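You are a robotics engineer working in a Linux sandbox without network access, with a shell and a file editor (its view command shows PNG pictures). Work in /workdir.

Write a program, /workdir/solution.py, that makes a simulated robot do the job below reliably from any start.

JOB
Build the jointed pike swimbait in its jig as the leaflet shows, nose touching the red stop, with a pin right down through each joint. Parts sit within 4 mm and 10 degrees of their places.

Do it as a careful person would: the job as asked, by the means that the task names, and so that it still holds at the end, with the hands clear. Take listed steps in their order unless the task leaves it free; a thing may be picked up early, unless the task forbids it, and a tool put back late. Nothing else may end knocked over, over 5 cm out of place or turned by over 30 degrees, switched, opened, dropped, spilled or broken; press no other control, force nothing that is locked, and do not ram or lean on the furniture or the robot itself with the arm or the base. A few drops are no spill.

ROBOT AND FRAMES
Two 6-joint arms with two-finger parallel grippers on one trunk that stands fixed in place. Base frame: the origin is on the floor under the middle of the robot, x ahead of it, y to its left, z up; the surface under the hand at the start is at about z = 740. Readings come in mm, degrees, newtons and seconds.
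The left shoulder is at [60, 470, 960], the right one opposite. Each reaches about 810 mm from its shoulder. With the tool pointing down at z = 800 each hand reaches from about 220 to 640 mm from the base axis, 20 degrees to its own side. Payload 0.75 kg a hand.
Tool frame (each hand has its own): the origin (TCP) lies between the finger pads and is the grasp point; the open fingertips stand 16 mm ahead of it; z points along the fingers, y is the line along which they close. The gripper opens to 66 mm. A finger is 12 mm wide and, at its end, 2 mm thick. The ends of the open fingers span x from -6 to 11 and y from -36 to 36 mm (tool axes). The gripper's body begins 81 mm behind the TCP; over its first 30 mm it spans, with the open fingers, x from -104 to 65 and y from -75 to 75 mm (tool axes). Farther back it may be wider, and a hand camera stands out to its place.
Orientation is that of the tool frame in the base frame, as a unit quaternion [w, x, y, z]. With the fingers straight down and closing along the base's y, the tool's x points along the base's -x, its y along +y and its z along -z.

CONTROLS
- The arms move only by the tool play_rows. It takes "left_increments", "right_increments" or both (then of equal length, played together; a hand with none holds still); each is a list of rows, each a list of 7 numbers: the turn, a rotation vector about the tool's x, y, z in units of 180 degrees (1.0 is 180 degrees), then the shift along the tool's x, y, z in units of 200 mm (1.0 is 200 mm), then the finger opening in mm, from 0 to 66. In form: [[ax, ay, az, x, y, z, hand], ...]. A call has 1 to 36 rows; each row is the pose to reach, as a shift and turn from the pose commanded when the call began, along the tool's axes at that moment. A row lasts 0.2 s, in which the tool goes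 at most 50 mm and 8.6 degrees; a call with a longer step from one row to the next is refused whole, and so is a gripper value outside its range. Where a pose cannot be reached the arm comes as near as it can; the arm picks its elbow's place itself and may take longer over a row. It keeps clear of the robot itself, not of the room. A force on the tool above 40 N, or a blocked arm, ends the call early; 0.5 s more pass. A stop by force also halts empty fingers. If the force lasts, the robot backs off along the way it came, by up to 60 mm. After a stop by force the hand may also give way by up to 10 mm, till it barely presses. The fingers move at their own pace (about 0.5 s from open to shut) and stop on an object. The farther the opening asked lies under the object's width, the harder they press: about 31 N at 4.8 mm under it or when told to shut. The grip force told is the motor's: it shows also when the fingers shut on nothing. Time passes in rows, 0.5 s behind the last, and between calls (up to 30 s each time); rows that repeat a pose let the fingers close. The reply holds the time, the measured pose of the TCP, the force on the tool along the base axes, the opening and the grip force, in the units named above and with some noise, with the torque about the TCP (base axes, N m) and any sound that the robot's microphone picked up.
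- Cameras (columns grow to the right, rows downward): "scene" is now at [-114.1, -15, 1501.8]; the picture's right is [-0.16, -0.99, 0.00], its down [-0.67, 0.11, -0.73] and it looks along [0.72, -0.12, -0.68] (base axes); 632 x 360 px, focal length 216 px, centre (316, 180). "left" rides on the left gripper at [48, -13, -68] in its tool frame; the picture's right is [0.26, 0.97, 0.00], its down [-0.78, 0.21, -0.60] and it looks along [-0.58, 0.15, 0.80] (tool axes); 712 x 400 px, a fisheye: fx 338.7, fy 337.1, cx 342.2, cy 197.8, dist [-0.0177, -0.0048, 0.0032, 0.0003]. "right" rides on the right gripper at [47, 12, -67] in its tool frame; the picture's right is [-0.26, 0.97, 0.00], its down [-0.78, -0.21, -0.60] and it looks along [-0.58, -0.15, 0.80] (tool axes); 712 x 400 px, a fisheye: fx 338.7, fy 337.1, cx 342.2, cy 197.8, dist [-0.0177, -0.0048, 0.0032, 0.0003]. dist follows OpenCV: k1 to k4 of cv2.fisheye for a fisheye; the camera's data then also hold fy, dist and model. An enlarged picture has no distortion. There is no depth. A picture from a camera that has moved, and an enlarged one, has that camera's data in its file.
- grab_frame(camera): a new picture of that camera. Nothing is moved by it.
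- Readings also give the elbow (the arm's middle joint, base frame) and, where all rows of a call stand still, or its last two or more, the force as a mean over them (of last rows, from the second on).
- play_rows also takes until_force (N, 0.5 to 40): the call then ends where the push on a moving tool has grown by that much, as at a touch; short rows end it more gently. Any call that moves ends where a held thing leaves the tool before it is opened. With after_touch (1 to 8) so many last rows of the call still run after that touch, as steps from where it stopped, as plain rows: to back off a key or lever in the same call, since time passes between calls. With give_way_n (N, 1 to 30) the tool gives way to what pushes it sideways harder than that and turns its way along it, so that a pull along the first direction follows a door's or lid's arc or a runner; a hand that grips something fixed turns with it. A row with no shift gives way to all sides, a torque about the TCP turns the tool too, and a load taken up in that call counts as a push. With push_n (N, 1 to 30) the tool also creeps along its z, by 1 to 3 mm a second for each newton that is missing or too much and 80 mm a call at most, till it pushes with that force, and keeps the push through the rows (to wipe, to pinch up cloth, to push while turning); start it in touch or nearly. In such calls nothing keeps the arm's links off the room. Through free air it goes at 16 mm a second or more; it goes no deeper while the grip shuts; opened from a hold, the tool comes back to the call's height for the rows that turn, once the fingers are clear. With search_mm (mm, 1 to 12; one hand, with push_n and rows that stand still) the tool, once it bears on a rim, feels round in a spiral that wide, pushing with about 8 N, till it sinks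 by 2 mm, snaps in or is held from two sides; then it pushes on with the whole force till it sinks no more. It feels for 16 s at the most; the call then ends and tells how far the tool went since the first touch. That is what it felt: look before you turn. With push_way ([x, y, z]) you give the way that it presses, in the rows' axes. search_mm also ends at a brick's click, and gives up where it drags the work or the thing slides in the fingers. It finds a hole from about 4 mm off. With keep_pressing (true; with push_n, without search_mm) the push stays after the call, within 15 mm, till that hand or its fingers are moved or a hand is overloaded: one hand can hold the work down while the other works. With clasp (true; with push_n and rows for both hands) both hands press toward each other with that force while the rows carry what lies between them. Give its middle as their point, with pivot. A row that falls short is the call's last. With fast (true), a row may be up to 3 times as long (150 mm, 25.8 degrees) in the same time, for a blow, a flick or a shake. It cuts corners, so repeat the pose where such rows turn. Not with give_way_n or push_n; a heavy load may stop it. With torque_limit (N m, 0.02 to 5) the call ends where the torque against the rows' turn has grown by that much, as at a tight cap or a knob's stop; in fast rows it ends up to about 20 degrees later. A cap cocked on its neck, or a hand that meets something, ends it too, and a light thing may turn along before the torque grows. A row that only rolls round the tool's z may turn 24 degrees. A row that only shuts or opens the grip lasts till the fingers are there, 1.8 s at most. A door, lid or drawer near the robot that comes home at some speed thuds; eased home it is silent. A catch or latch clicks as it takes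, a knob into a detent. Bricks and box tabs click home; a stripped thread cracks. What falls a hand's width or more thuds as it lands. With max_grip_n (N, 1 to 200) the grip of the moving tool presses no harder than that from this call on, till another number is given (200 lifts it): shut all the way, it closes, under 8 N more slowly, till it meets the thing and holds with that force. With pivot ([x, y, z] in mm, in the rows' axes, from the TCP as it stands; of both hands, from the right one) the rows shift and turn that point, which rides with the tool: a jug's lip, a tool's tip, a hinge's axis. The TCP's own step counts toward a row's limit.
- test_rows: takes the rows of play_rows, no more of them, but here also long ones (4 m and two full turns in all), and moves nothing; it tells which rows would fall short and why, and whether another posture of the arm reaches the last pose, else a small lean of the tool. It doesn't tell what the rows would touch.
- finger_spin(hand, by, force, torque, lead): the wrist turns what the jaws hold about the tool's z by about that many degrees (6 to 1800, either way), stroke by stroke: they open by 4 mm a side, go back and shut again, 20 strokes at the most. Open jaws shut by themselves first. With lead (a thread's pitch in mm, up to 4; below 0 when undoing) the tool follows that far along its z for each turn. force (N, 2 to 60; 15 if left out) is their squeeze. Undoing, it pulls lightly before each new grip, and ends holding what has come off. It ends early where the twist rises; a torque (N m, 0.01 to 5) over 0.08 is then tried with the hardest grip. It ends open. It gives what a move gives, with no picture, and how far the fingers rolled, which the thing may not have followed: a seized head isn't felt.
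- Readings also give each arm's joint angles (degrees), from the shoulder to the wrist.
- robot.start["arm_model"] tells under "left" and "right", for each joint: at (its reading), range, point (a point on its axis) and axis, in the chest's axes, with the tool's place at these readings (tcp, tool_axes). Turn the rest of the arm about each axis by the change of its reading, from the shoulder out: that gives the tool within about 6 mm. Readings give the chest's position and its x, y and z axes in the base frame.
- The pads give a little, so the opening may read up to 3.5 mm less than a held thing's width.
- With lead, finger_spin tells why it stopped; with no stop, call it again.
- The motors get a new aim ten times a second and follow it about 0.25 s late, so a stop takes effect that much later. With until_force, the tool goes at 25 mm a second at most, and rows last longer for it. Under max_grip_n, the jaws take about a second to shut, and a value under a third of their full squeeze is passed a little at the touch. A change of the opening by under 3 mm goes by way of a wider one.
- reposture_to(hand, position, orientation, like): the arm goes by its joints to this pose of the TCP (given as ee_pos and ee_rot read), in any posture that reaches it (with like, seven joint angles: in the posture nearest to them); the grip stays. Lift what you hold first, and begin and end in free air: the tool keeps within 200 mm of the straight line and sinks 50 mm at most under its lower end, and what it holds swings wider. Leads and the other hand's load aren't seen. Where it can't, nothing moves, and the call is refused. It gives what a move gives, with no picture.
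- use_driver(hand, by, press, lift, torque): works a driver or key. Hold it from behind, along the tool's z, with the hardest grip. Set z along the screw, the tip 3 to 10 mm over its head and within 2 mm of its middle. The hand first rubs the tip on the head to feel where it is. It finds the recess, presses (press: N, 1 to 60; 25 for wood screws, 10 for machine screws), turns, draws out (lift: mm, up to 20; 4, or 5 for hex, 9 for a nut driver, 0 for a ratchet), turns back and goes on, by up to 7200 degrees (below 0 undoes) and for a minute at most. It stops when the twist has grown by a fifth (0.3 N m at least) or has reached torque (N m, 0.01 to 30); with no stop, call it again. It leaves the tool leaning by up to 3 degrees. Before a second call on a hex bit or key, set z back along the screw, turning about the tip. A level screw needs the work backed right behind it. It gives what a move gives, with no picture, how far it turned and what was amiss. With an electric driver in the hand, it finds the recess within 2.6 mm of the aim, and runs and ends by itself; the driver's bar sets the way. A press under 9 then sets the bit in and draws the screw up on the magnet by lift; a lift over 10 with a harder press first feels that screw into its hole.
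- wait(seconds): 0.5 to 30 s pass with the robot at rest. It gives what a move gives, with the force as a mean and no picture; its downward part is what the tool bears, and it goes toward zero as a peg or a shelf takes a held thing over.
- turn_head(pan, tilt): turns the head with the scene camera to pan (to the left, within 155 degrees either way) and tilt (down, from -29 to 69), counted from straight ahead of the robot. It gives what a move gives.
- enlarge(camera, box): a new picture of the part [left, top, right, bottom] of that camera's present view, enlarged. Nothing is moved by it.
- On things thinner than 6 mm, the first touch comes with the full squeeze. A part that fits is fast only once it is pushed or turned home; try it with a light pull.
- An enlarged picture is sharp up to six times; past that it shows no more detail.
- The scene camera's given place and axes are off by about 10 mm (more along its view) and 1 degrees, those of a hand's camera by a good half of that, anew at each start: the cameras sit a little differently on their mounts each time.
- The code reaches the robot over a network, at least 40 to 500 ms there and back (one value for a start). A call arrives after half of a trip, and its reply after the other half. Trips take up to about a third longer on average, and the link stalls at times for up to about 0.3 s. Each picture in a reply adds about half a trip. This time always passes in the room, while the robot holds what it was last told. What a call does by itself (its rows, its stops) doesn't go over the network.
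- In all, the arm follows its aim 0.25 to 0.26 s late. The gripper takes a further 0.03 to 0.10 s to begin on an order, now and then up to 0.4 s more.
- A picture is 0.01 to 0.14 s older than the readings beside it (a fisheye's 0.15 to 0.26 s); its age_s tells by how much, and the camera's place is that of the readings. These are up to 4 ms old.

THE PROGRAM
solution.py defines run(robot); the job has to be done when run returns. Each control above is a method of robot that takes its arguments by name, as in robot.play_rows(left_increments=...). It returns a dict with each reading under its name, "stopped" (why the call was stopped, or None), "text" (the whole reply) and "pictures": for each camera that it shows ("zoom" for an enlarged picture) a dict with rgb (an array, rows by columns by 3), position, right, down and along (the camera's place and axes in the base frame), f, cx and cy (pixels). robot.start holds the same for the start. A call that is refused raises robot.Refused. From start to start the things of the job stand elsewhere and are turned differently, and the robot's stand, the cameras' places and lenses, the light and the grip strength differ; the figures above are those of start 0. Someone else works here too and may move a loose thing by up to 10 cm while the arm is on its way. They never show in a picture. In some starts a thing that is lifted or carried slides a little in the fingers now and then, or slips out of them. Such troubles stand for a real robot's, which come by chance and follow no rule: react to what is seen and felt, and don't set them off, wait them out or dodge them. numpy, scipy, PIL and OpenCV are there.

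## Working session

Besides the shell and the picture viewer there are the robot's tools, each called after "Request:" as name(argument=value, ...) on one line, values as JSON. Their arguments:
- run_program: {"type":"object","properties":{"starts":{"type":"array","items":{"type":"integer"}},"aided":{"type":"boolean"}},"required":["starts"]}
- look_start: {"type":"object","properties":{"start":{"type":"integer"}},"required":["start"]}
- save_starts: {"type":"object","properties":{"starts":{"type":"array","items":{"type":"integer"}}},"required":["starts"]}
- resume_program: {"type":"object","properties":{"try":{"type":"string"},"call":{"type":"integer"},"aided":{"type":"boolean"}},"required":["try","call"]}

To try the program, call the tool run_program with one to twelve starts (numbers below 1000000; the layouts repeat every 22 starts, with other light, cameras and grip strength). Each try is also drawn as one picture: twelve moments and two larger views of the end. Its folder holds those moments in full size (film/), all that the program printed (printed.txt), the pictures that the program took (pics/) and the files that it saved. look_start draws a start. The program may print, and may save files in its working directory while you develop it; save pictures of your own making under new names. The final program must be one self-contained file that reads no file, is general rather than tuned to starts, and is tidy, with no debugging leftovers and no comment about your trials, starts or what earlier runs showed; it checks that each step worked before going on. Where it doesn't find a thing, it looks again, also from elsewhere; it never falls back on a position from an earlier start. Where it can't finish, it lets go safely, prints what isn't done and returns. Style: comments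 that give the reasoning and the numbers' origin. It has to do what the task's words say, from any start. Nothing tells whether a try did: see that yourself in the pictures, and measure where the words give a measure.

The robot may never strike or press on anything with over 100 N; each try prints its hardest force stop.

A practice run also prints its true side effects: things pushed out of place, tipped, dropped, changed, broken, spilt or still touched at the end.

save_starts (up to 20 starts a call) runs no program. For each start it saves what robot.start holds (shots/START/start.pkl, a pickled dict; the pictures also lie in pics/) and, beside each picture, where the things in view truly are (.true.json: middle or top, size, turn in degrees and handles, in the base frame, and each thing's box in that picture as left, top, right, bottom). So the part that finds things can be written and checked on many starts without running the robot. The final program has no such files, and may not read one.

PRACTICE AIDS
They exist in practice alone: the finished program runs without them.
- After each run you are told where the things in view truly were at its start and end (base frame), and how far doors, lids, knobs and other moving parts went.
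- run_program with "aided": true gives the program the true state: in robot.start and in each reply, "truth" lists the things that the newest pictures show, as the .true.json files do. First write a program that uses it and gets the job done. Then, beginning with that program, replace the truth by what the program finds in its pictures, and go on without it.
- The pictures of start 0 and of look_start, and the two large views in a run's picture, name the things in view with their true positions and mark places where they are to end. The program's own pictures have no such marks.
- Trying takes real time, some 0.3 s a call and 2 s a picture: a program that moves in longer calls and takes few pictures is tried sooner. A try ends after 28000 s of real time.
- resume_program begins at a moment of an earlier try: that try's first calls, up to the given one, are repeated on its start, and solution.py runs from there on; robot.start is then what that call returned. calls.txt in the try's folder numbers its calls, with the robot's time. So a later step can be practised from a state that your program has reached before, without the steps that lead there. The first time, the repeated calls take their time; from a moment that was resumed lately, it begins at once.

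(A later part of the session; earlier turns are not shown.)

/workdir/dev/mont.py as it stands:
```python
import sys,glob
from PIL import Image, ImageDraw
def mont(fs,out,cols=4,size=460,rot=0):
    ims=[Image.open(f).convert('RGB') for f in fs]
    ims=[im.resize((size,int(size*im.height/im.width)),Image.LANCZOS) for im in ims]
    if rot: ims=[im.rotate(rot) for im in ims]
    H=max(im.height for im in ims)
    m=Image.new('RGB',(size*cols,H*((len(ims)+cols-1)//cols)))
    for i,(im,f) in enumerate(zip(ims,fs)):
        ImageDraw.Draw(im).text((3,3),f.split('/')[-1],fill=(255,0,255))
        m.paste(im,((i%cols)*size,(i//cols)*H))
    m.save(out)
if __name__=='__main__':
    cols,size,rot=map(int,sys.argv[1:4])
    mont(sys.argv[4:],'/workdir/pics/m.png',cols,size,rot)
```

```bash
cd /workdir && cat dev/dbg.py dev/res.py dev/build.py dev/lg.sh dev/show.py dev/sub.py dev/base.py dev/t2.py; ls runs; df -h /workdir | tail -1
```

```text
# ===== development trailer =====
import pickle, traceback, base64, zlib, os, time as _time, io as _io
np.set_printoptions(precision=1, suppress=True, linewidth=200)
class DBG: calls=0; job=None; n=0; pics=[]; out=None; resume=None; stop=None; verbose=False; truth={}
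def note(*a):
    print('%4d %6.1f'%(DBG.calls,DBG.job.link.readings['time']),*a,file=DBG.out,flush=True)
def _b(P):
    if DBG.job.room is None: return place_of(P)
    P=inverse(DBG.job.room.bench.pose)@P; return '%s r%s'%(place_of(P),np.degrees(rotation_vector(P)))
def _name(t):
    return next((k for k,v in DBG.job.room.parts.items() if v is t),'?')
_call=Link.call
def call(self,control,**k):
    r=_call(self,control,**k); DBG.calls+=1
    for t in r.get('truth') or []:
        if 'yaw' in t: DBG.truth[t['name']+(str(int((t['centre'][1]+2000)//22)) if 'pin' in t['name'] else '')]=t
    if r.get('stopped') or 'sound' in r.get('text','') or 'heard' in r.get('text',''): note('REPLY',control,r.get('stopped'),[l for l in r['text'].splitlines() if not l.startswith(('left_','right_','chest','head','time'))])
    return r
Link.call=call
_picture=Link.picture
def picture(self,camera,box=None):
    p=_picture(self,camera,box); DBG.pics.append(dict(p,rgb=cv2.imencode('.png',np.asarray(p['rgb'],np.uint8))[1],cam=camera,call=DBG.calls,truth=self.readings.get('truth'))); return p
Link.picture=picture
_vinit=View.__init__
def vinit(self,p): _vinit(self,p); self.index=len(DBG.pics)-1
View.__init__=vinit
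def keep(view,tag):
    room=DBG.job.room
    if view.index>=0: DBG.pics[view.index].update(pose=view.pose,tag=tag,bench=room.bench.pose,parts={k:t.pose for k,t in room.parts.items()},riders=[at for _,at in view.riders],doubt=view.doubt)
def wrap(cls,name,before=None,after=None):
    f=getattr(cls,name)
    def g(self,*a,**k):
        m=before(self,*a,**k) if before else None
        r=f(self,*a,**k)
        if after: after(self,r,m,*a,**k)
        return r
    setattr(cls,name,g)
def _F(a): return 'F%s w%.1f g%.0f'%(np.array(a.link.readings[a.side+'_wrist_force']),a.width,a.link.readings[a.side+'_grasp_force'])
def _held(a): return (' held '+_b(a.held.pose)) if a.held else ''
def _miss(a,goal,point=(2.5,0,11)): return (carry(a.tool,point)-carry(goal,point))@axes_of(DBG.job.room.bench.pose)
wrap(Arm,'settle',lambda s,*a,**k:DBG.calls,lambda s,r,m,goal,point=(2.5,0,11),*a,**k:note('settle',s.side[0],r,DBG.calls-m,'miss',_miss(s,goal,point),_F(s)))
wrap(Arm,'land',lambda s,*a,**k:DBG.calls,lambda s,r,m,goal,point,*a,**k:note('land',s.side[0],r,DBG.calls-m,'miss',_miss(s,goal,point),_F(s)))
wrap(Arm,'glide',None,lambda s,r,m,goal,*a,**k:note('   glide',s.side[0],'miss',_miss(s,goal),_F(s),_held(s)))
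wrap(Arm,'sink',lambda s,*a,**k:DBG.calls,lambda s,r,m,goal,point,*a,**k:note('sink',s.side[0],r,DBG.calls-m,'miss',_miss(s,goal,point),_F(s)))
wrap(Arm,'set_fingers',None,lambda s,r,m,*a,**k:note('fingers',s.side[0],_F(s)))
wrap(Arm,'find_mount',None,lambda s,r,m,*a,**k:note('mount',s.side[0],r,place_of(s.mount)))
wrap(Hands,'travel',None,lambda s,r,m,a,goal:note('travel',a.side[0],_b(goal),'miss',_miss(a,goal),'q',a.joints(a.reading).round(),_F(a)))
wrap(Hands,'align',lambda s,v,*a,**k:v.pose,lambda s,r,m,v,reach,*a,**k:(note('   align pic',v.index,'reach %.0f score %.2f'%(reach,r),'moved',twist_between(m,v.pose,[0,0,120])*[1,1,1,57,57,57]),keep(v,'align')))
wrap(Hands,'track',lambda s,v,p,*a,**k:p.pose,lambda s,r,m,vs,p,*a,**k:(note('track',_name(p),'pics',[v.index for v in vs],'%.2f'%r,_b(p.pose),'moved',twist_between(m,p.pose,p.pivot)*[1,1,1,57,57,57]),[keep(v,'track') for v in vs]))
wrap(Hands,'survey',None,lambda s,r,m,*a,**k:note('survey',*['%s %s;'%(n,_b(s.room.parts[n].pose)) for n in SEGMENTS if n in s.room.parts]))
wrap(Hands,'take',lambda s,n,p,*a,**k:note('take',n,p.arm.side,'grasp',p.grasp,'tilt %.0f>%.0f'%(angle_of(p.take[:3,2],-Z),angle_of(p.leave[:3,2],-Z)),'to',_b(p.station.poses[0])),None)
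def _sighted(s,vs,m,name,arm,*a,**k):
    tip=ENTRIES[kind_of(name)][0]; B=axes_of(s.room.bench.pose)
    note('SIGHT',name,[v.index for v in vs],'tip',s.tip_of(name)@B,'axis',np.degrees(arm.held.pose[:3,2]@B)[:2],'host',_b(s.room.parts[s.host_of(name)].pose),['%.2f'%v.match(arm.held,s.room.things)[0] for v in vs]); [keep(v,'sight') for v in vs]
wrap(Job,'sight',None,_sighted)
DBG.moves=[]
def _played(s,r,m,*a,**k):
    R=s.link.readings; DBG.moves.append(dict(call=DBG.calls,side=s.side,c0=m[0],r0=m[1],c=s.joints(s.command),r=s.joints(s.reading),taken=s.taken,bias=s.bias,tool=s.tool,F=R[s.side+'_wrist_force'],M=R[s.side+'_torque']))
wrap(Arm,'play',lambda s,*a,**k:(s.joints(s.command),s.joints(s.reading)),_played)
wrap(Arm,'nudge',lambda s,sh,p,*a,**k:carry(s.tool,p),lambda s,r,m,sh,p,*a,**k:DBG.verbose and note('      nudge',sh,'got',carry(s.tool,p)-m,_F(s)))
class _P(pickle.Pickler):
    def persistent_id(self,o):
        if isinstance(o,Link): return 'link'
        if o is BENCH: return 'bench'
        if isinstance(o,Shape): return next(('shape '+k for k,v in SHAPES.items() if v is o),None)
        if isinstance(o,type) and o.__name__ in('Job','Arm','Room','Thing','View','Shape'): return 'class '+o.__name__
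    def reducer_override(self,o):
        if isinstance(o,(Job,Arm,Room,Thing,View,Shape)):
            d=dict(o.__dict__)
            if isinstance(o,View): d.update(rgb=None,pyramid=None,fields={})
            return (object.__new__,(type(o),),d)
        return NotImplemented
def checkpoint(job,tag):
    f=_io.BytesIO(); _P(f).dump(job); open('state_%d.pkl'%DBG.calls,'wb').write(f.getvalue()); note('=== CHECKPOINT',tag)
def _truth():
    T=DBG.truth; j=T.get('swimbait jig')
    if j: note('TRUTH',*['%s %s y%.0f t%.0f;'%(k.replace('pike ','')[:9],np.array([j['centre'][1]+128.5-t['centre'][1],t['centre'][0]-j['centre'][0],t['centre'][2]-769]).round().astype(int),(t['yaw']-j['yaw']+180)%360-180,t['tilt']) for k,t in T.items() if k.startswith(('pike','hinge','tail','dorsal')) and abs(t['centre'][0]-j['centre'][0])<30])
def _step(s,name):
    checkpoint(s,name+' real %.0f cpu %.0f'%(_time.time()-DBG.t0,_time.process_time())); _truth()
    if DBG.stop==name: raise SystemError('stop')
wrap(Job,'step',_step,None)
def run(robot):
    DBG.out=open('log.txt','w')
    if DBG.resume:
        link=Link(robot)
        class U(pickle.Unpickler):
            def persistent_load(self,k): return link if k=='link' else BENCH if k=='bench' else SHAPES[k[6:]] if k.startswith('shape') else globals()[k[6:]]
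        DBG.calls,blob=DBG.resume; DBG.job=U(_io.BytesIO(zlib.decompress(base64.b64decode(blob)))).load()
    else: DBG.job=Job(robot)
    for a in DBG.job.arms: a.__dict__.setdefault('bias',np.zeros(6))
    t0=DBG.t0=_time.time()
    try: DBG.job.work()
    except SystemError: pass
    except Exception: note(traceback.format_exc()); print(traceback.format_exc()[-600:])
    finally:
        checkpoint(DBG.job,'end'); _truth(); note('real %.0f s, %d pictures'%(_time.time()-t0,len(DBG.pics))); pickle.dump(DBG.pics,open('pics.pkl','wb')); pickle.dump(DBG.moves,open('moves.pkl','wb'))
"""python3 dev/res.py RUN CALL [code lines]: builds solution.py that goes on from a checkpoint"""
import sys,base64,zlib,subprocess
b=base64.b64encode(zlib.compress(open(f'/workdir/runs/{sys.argv[1]}/state_{sys.argv[2]}.pkl','rb').read())).decode()
open('/workdir/dev/_resume.py','w').write(f'DBG.resume=({sys.argv[2]},"{b}")\n')
subprocess.run(['python3','/workdir/dev/build.py','dbg.py','_resume.py',*sys.argv[3:]])
import glob,sys
s=''.join(open(f).read() for f in sorted(glob.glob('/workdir/src/[a-z]_*.py')))
for extra in sys.argv[1:]:
    s+='\n\n'+(open('/workdir/dev/'+extra).read() if extra.endswith('.py') else extra+'\n')
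open('/workdir/solution.py','w').write(s)
compile(s,'solution.py','exec')
print(len(s.splitlines()),'lines')
#!/bin/bash
# dev/lg.sh RUN from to [extra grep -v pattern]
awk -v a=$2 -v b=$3 '($1+0>=a && $1+0<=b) || $1+0==0' /workdir/runs/$1/log.txt | grep -v "align pic\|^    \+[a-z~^]\|^  File\|${4:-zzzz}" | cut -c1-${W:-175}
"""python3 dev/show.py RUN cols size idx[r] ... (r = raw, no overlay)"""
exec(open('/workdir/dev/base.py').read())
def load(run):
    P=pickle.load(open(f'/workdir/runs/{run}/pics.pkl','rb'))
    for p in P: p['rgb']=cv2.imdecode(p['rgb'],1)
    return P
def restore(p):
    v=View(p)
    if 'pose' not in p: return v,{}
    v.pose=p['pose']; v.doubt=p['doubt']; v.riders=[(s,at) for s,at in zip(FINGERS.values(),p['riders'])]
    T={'bench':Thing(BENCH,p['bench'])}; T.update({k:Thing(SHAPES[kind_of(k)],x) for k,x in p['parts'].items()})
    return v,T
if __name__=='__main__' and len(sys.argv)>4:
    P=load(sys.argv[1]); ims=[]
    for a in sys.argv[4:]:
        v,T=restore(P[int(a.rstrip('r'))])
        ims.append(v.rgb if a.endswith('r') or not T else overlay(v,[*T.values(),*(Thing(s,v.pose@at) for s,at in v.riders)]))
    mont(ims,int(sys.argv[2]),int(sys.argv[3]),labels=sys.argv[4:])
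def sub(f,a,b):
    f='/workdir/'+f; s=open(f).read(); assert s.count(a)==1,(f,s.count(a),a); open(f,'w').write(s.replace(a,b))
def between(f,a,z,b):
    """replaces from the start of a up to (not including) z"""
    f='/workdir/'+f; s=open(f).read(); assert s.count(a)==1,(f,s.count(a),a); i=s.index(a); j=s.index(z,i+len(a)) if z else len(s); open(f,'w').write(s[:i]+b+s[j:])
import sys, pickle, json, time, os, glob
sys.path.insert(0, '/workdir/dev')
from load import pics, mont
for f in sorted(glob.glob('/workdir/src/[a-z]_*.py')):
    exec(compile(open(f).read(), f, 'exec'))
import plot
np.set_printoptions(precision=2, suppress=True, linewidth=200)
class FakeRobot:
    def __init__(self, s=0): self.start = pickle.load(open(f'/workdir/shots/{s}/start.pkl', 'rb'))
def overlay(view, things, obstacles=(), crop=None, scale=1, margin=25):
    pts = [view.pixels(view.outline(t, [*things, *obstacles])[0]) for t in things]
    im = view.rgb
    lo = np.zeros(2, int)
    if crop:
        a = np.vstack(pts if crop is True else pts[:crop])
        if len(a) > 3:
            c = (a.min(0)+a.max(0))/2; r = (a.max(0)-a.min(0)).max()/2+margin
            lo = (c-r).astype(int); n = int(2*r)
            im = cv2.warpAffine(im, np.c_[np.eye(2), -lo], (n, n)); scale = 712/n
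    im = cv2.resize(im, None, fx=scale, fy=scale, interpolation=cv2.INTER_CUBIC)
    for k, p in enumerate(pts):
        for u, v in (p-lo+0.5)*scale-0.5:
            cv2.circle(im, (int(u*8), int(v*8)), 10, [(255, 0, 255), (0, 255, 255), (255, 255, 0), (255, 0, 0), (0, 255, 0), (255,128,0)][k % 6], -1, cv2.LINE_AA, 3)
    return im
exec(open('/workdir/dev/base.py').read())
PLACE={'head':0,'chest':61.7,'belly':111.9,'tail':157.1}
def world(s):
    link=Link(FakeRobot(s)); arms=[Arm(link,'left'),Arm(link,'right')]
    sh={4:50,14:50,8:-50}.get(s,0); b=Thing(BENCH,pose([485,175.5+sh,CHANNEL_Z],turn(Z,-90))); room=Room(b,arms)
    th={}
    for c in ['scene','left','right']:
        for t in json.load(open(f'/workdir/shots/{s}/pics/000_{c}.true.json'))['things']: th[t['name']]=t
    for k,t in th.items():
        if k.startswith('pike'):
            n=k.split()[1]; ax=turn(Z,t['yaw'])@(turn(X,90) if t['tilt']>60 else np.eye(3))
            room.parts[n]=Thing(SHAPES[n],pose(np.array(t['centre'])-ax@SHAPES[n].centre,ax))
    for n,h in HOLDERS.items(): room.parts[n]=Thing(SHAPES[kind_of(n)],b.pose@pose(h))
    room.parts['tail fin']=Thing(SHAPES['tail fin'],b.pose@pose([77,114,4.5])); room.parts['dorsal fin']=Thing(SHAPES['dorsal fin'],b.pose@pose([197.5,115,7]))
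    return room
def desc(room,c,part):
    G=part.pose@GRASPS[kind].poses[c.grasp]
    return '%s t%.0f>%.0f sk%.0f f%.0f/%.0f'%(c.arm.side[0],angle_of(c.take[:3,2],-Z),angle_of(c.leave[:3,2],-Z),angle_of(G[:3,1],c.take[:3,1]) if kind!='pin' else 0,c.arm.freedom(c.arm.joints(c.take)),c.arm.freedom(c.arm.joints(c.leave)))
ASK=list(itertools.product((0,-8,8,-16,16,-24,24),(0,-12,12,-24,24)))
if __name__=='__main__':
  for s in map(int,sys.argv[1:]):
    room=world(s); B=room.bench.pose; t0=time.time(); out=[]
    for name in ['head','chest','pin 1','belly','pin 2','tail','pin 3','tail fin','dorsal fin']:
        kind='pin' if name.startswith('pin') else name; part=room.parts[name]; o=name+':'
        spins=pose(axes=turn(Z,np.arange(0,360,10)))
        if kind in SEGMENTS: final=B@pose([PLACE[name],0,0]); goal=Station(final@pose([6 if name=='head' else 17,0,0]))
        elif kind=='pin': seg=SEGMENTS[int(name[-1])-1]; final=B@pose([PLACE[seg]+HOLE_X[seg],0,SEAT_Z+PIN_HEAD]); goal=Station(shifted(final,6*Z)@spins)
        else: final=B@pose([157.1+47.1,0,21.6] if name=='tail fin' else [157.1+28.3,0,40]); goal=Station(shifted(final,2*Z))
        for n in range(5):
            start=Station(part.pose@spins) if kind=='pin' else Station(part.pose,ASK)
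            try: c=next_carry(room,part,kind,start,goal)
            except Trouble as e: o+=' FAIL'; break
            o+=' ['+desc(room,c,part)+']'
            if c.station is goal: break
            part.pose=c.station.poses[0]
        part.pose=final; out.append(o)
    print(s,'%.0fs'%(time.time()-t0),' '.join(out),flush=True)
002_start0
003_start0
004_start0
005_start0
006_start0
007_start0
007_start1
007_start2
008_start0
008_start1
008_start2
009_start1
010_start0
011_start0
012_start0
013_start0
014_start0
015_start1
015_start10
015_start12
015_start16
015_start18
015_start2
015_start3
015_start4
015_start6
015_start7
015_start8
015_start9
016_start0
017_start0
017_start1
017_start2
018_start0
019_start0
020_start0
021_start0
022_start0
/dev/vda        252G  2.1G   80G   3% /
```

```bash
cd /workdir && ls runs/022_start0 | head -30; W=170 dev/lg.sh 022_start0 240 400 "glide" | head -70
```

```text
calls.txt
film
film.png
log.txt
moves.pkl
pics
pics.pkl
printed.txt
solution.py
state_247.pkl
state_301.pkl
state_337.pkl
 247  415.3 === CHECKPOINT pin 3 real 0 cpu 1
 247  415.3 take pin 3 right grasp 15 tilt 25>25 to [163.2   2.9  52.7] r[-0.2 -0.2 -0.1]
 248  420.3 travel r [393.8  71.4  85.8] r[ -40.3 -150.3   -8.9] miss [-0.8 -2.1  0.3] q [ 23.  34.  84.  20.  42. 127.] F[-4.  -2.3  0.4] w66.0 g0
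 250  420.3 track pin 3 pics [1] 0.74 [385.6  74.2  23.5] r[ 1.9 -3.   0. ] moved [-0.3  0.7 -0.  -3.  -1.9  0. ]
 251  422.9 settle r True 1 miss [-1.5  0.3 -1.2] F[ 0.4 -0.4  1.7] w23.5 g0
 256  428.0 settle r True 5 miss [0.5 0.3 0.8] F[ 4.8  1.6 -2.1] w23.5 g0
 257  429.0 settle r True 1 miss [ 0.9 -0.4  0.9] F[ 0.6 -0.4  1.9] w23.5 g0
 258  430.7 fingers r F[1.2 0.4 1.4] w6.4 g31
 262  440.7 travel r [170.3   0.3 112. ] r[ -27.2 -153.1   -5.8] miss [-0.2  2.2  1.2] q [ 46.  49.  51.   9.  56. 150.] F[-5.3 -5.6  0.9] w6.5 g31
 269  451.2 track pin 3 pics [4, 5] 0.79 [163.8   2.3  98.2] r[-1.1 -0.   9.7] moved [ 0.3  0.4  0.8  0.1  0.4 -0. ]
 269  451.2 SIGHT pin 3 [4, 5] tip [ 0.6 -0.2 15.6] axis [-0.2  1.1] host [112.9   2.    0. ] r[-0.2 -0.2 -0.5] ['0.85', '0.83']
 270  454.5 settle r True 1 miss [ 0.8  0.2 -0.5] F[-2.5 -3.6 -0.1] w6.5 g31
 273  462.1 land r True 3 miss [-0.7  0.   0.3] F[1.5 0.7 3. ] w6.5 g30
 275  462.1 track pin 3 pics [6, 7] 0.67 [162.9   0.6  86.1] r[1.  0.5 9.6] moved [-0.4  0.  -0.4  0.7 -1.1 -0. ]
 275  462.1 SIGHT pin 3 [6, 7] tip [-1.1 -0.1  3.8] axis [ 1.1 -0.5] host [113.1   1.8   0.1] r[-0.1 -0.2 -0.4] ['0.71', '0.78']
 283  484.2 land r True 8 miss [-0.3  0.2  0.1] F[-1.  -0.9  2.7] w6.5 g31
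 285  484.2 track pin 3 pics [8, 9] 0.64 [162.3   1.4  84.3] r[ 0.5 -0.6  9.8] moved [-0.4 -0.2 -2.5 -0.3 -0.8  0.1]
 285  484.2 SIGHT pin 3 [8, 9] tip [-2.1  0.   1.4] axis [-0.6  0.2] host [114.5   1.    0.1] r[-0.1 -0.2 -0. ] ['0.66', '0.77']
 288  493.6 land r True 3 miss [-0.2  0.4 -0.4] F[0.5 0.7 1.6] w6.5 g31
 290  493.6 track pin 3 pics [10, 11] 0.76 [164.3   1.4  86.5] r[-0.8 -0.4  9.8] moved [-0.1  0.2  0.1 -0.1  0.6  0. ]
 290  493.6 SIGHT pin 3 [10, 11] tip [-0.1 -0.3  3.9] axis [-0.4  0.8] host [114.4   0.9   0. ] r[-0.3 -0.2  0. ] ['0.77', '0.86']
 293  499.2 sink r False 3 miss [-1.7  4.8  2.4] F[4.1 3.9 8. ] w6.5 g30
 295  499.2 track pin 3 pics [12, 13] 0.63 [165.3   2.5  74.6] r[2.2 5.6 9.4] moved [ 0.7  1.8  0.4  5.3 -2.   0.1]
 295  499.2 SIGHT pin 3 [12, 13] tip [-3.4  0.5 -8.2] axis [ 5.7 -1.8] host [114.2   1.5   0.3] r[-2.7 -0.1  0. ] ['0.56', '0.79']
 297  503.6 sink r True 2 miss [ 3.5 -5.3 -7. ] F[-5.4 -5.4  0. ] w6.5 g31
 299  506.0 fingers r F[ 0.8  1.2 -1.1] w23.3 g0
 301  507.7 track pin 3 pics [14] 0.69 [165.8   3.4  45.7] r[-1.9  2.7 -0.1] moved [-0.1 -0.3 -1.2  2.8 -0.8 -0.2]
 301  507.7 === CHECKPOINT tail fin real 143 cpu 7
 301  507.7 TRUTH head [38  2 21] y0 t0; chest seg [96  1 22] y0 t0; belly seg [144   2  22] y1 t0; tail segm [190   2  21] y1 t0; hinge pin [70  2 25] y79 t0; hinge pin 
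 301  507.7 take tail fin left grasp 86 tilt 41>40 to [207.5   2.5  23.5] r[-0.8  0.   0.3]
 304  521.3 travel l [100.1 113.   71.2] r[-162.    -4.1  -59. ] miss [ 3.2 -0.2  1.5] q [ -28.   61.   41.  -36.   58. -103.] F[-7.8  4.9  0.2] w66.1 g0
 306  521.3 track tail fin pics [16] 0.88 [ 77.3 115.5   4.9] r[-1.1  0.4 -0.4] moved [ 0.8 -0.3  0.2  0.4  1.1 -0.4]
 307  524.0 settle l True 1 miss [ 0.  -0.3  1. ] F[0.1 0.7 2.2] w19.9 g0
 313  530.2 settle l True 6 miss [ 1.2 -0.2  1.1] F[-1.6 -0.2 -1. ] w19.9 g0
 317  534.1 settle l True 4 miss [ 0.5  0.  -0.3] F[-1.2  0.9  1.2] w19.9 g0
 318  535.4 fingers l F[-0.2 -0.1  0.3] w3.2 g31
 322  545.5 travel l [230.5   2.8  87.3] r[168.5   0.8  61.3] miss [1.1 0.4 2.5] q [ -43.   63.   34.  -32.   61. -119.] F[-1.6  1.6  0. ] w3.1 g32
 329  554.8 track tail fin pics [19, 20] 0.64 [209.5   1.7  57.6] r[-1.7 -8.2  2.3] moved [-0.8  0.2 -3.5 -8.   0.5  1.6]
 329  554.8 SIGHT tail fin [19, 20] tip [ 2.3 -1.1 12.2] axis [-8.2  1.5] host [161.7   2.2  -0.1] r[ 0.  -0.1  0.5] ['0.61', '0.69']
 337  565.5 settle l False 8 miss [-1.1 -1.2  8.6] F[-2.8  3.   1. ] w3.1 g31
 337  565.5 Traceback (most recent call last):
<run_path>.Trouble: the left arm does not reach

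 337  565.5 === CHECKPOINT end
 337  565.5 TRUTH head [38  2 21] y0 t0; chest seg [96  1 22] y0 t0; belly seg [144   2  22] y2 t0; tail segm [188   3  21] y1 t0; hinge pin [68  2 25] y79 t0; hinge pin 
 337  565.5 real 222 s, 21 pictures
```

View /workdir/start0/pics/000_scene.png

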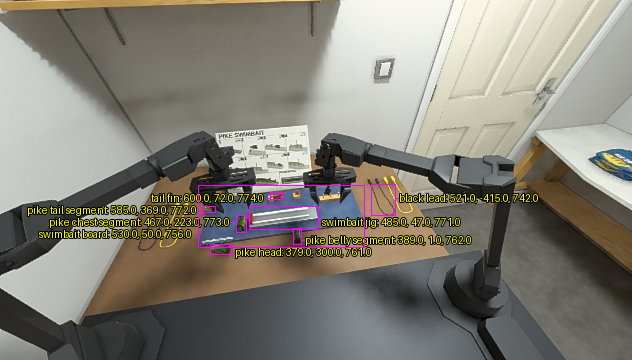

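```bash
cd /workdir && ls runs/002_start0/pics runs/003_start0/pics runs/004_start0/pics | head -60; ls pics | head -40; timeout 500 python3 dev/t2.py 0 4 8
```

```text
runs/002_start0/pics:
000_left.json
000_left.png
000_right.json
000_right.png
000_scene.json
000_scene.png
001_zoom.json
001_zoom.png
002_zoom.json
002_zoom.png
003_zoom.json
003_zoom.png

runs/003_start0/pics:
000_left.json
000_left.png
000_right.json
000_right.png
000_scene.json
000_scene.png
003_left.json
003_left.png
004_zoom.json
004_zoom.png
007_left.json
007_left.png
008_zoom.json
008_zoom.png
011_scene.json
011_scene.png

runs/004_start0/pics:
000_left.json
000_left.png
000_right.json
000_right.png
000_scene.json
000_scene.png
006_left.json
006_left.png
007_zoom.json
007_zoom.png
008_zoom.json
008_zoom.png
009_zoom.json
009_zoom.png
010_zoom.json
010_zoom.png
012_zoom.json
012_zoom.png
013_zoom.json
013_zoom.png
014_zoom.json
014_zoom.png
015_zoom.json
015_zoom.png
019_zoom.json
019_zoom.png
021_zoom.json
m.png
m1.png
m2.png
m8.png
p.png
scenes0.png
scenes1.png
0 1s head: [l t10>10 sk0 f29/25] chest: [l t20>20 sk0 f20/21] pin 1: [r t45>45 sk0 f24/10] belly: [r t30>30 sk0 f20/12] pin 2: [r t35>35 sk0 f27/16] tail: [l t30>30 sk0 f18/10] pin 3: [r t25>25 sk0 f29/18] tail fin: [l t41>40 sk8 f7/8] dorsal fin: [r t50>50 sk8 f2/22]
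4 1s head: [l t0>0 sk0 f25/26] chest: [l t0>0 sk0 f13/19] pin 1: [l t55>55 sk0 f2/34] belly: [l t10>10 sk0 f22/16] pin 2: [r t45>45 sk0 f24/10] tail: [l t20>20 sk0 f15/15] pin 3: [r t35>35 sk0 f24/15] tail fin: [l t36>35 sk8 f12/14] dorsal fin: [l t43>40 sk16 f7/24]
8 4s head: [l t10>10 sk0 f26/18] chest: [l t30>30 sk0 f29/17] pin 1: [r t35>35 sk0 f28/16] belly: [r t10>10 sk0 f12/10] pin 2: [r t25>25 sk0 f30/17] tail: [l t30>30 sk0 f11/20] [r t10>10 sk0 f26/18] pin 3: [r t25>25 sk0 f30/26] tail fin: [r t52>50 sk16 f3/28] dorsal fin: [r t36>35 sk8 f8/27]
```

```bash
cd /workdir && python3 dev/mont.py 2 700 0 runs/002_start0/pics/001_zoom.png runs/002_start0/pics/002_zoom.png runs/003_start0/pics/004_zoom.png runs/003_start0/pics/008_zoom.png
```

```text
(no output)
```

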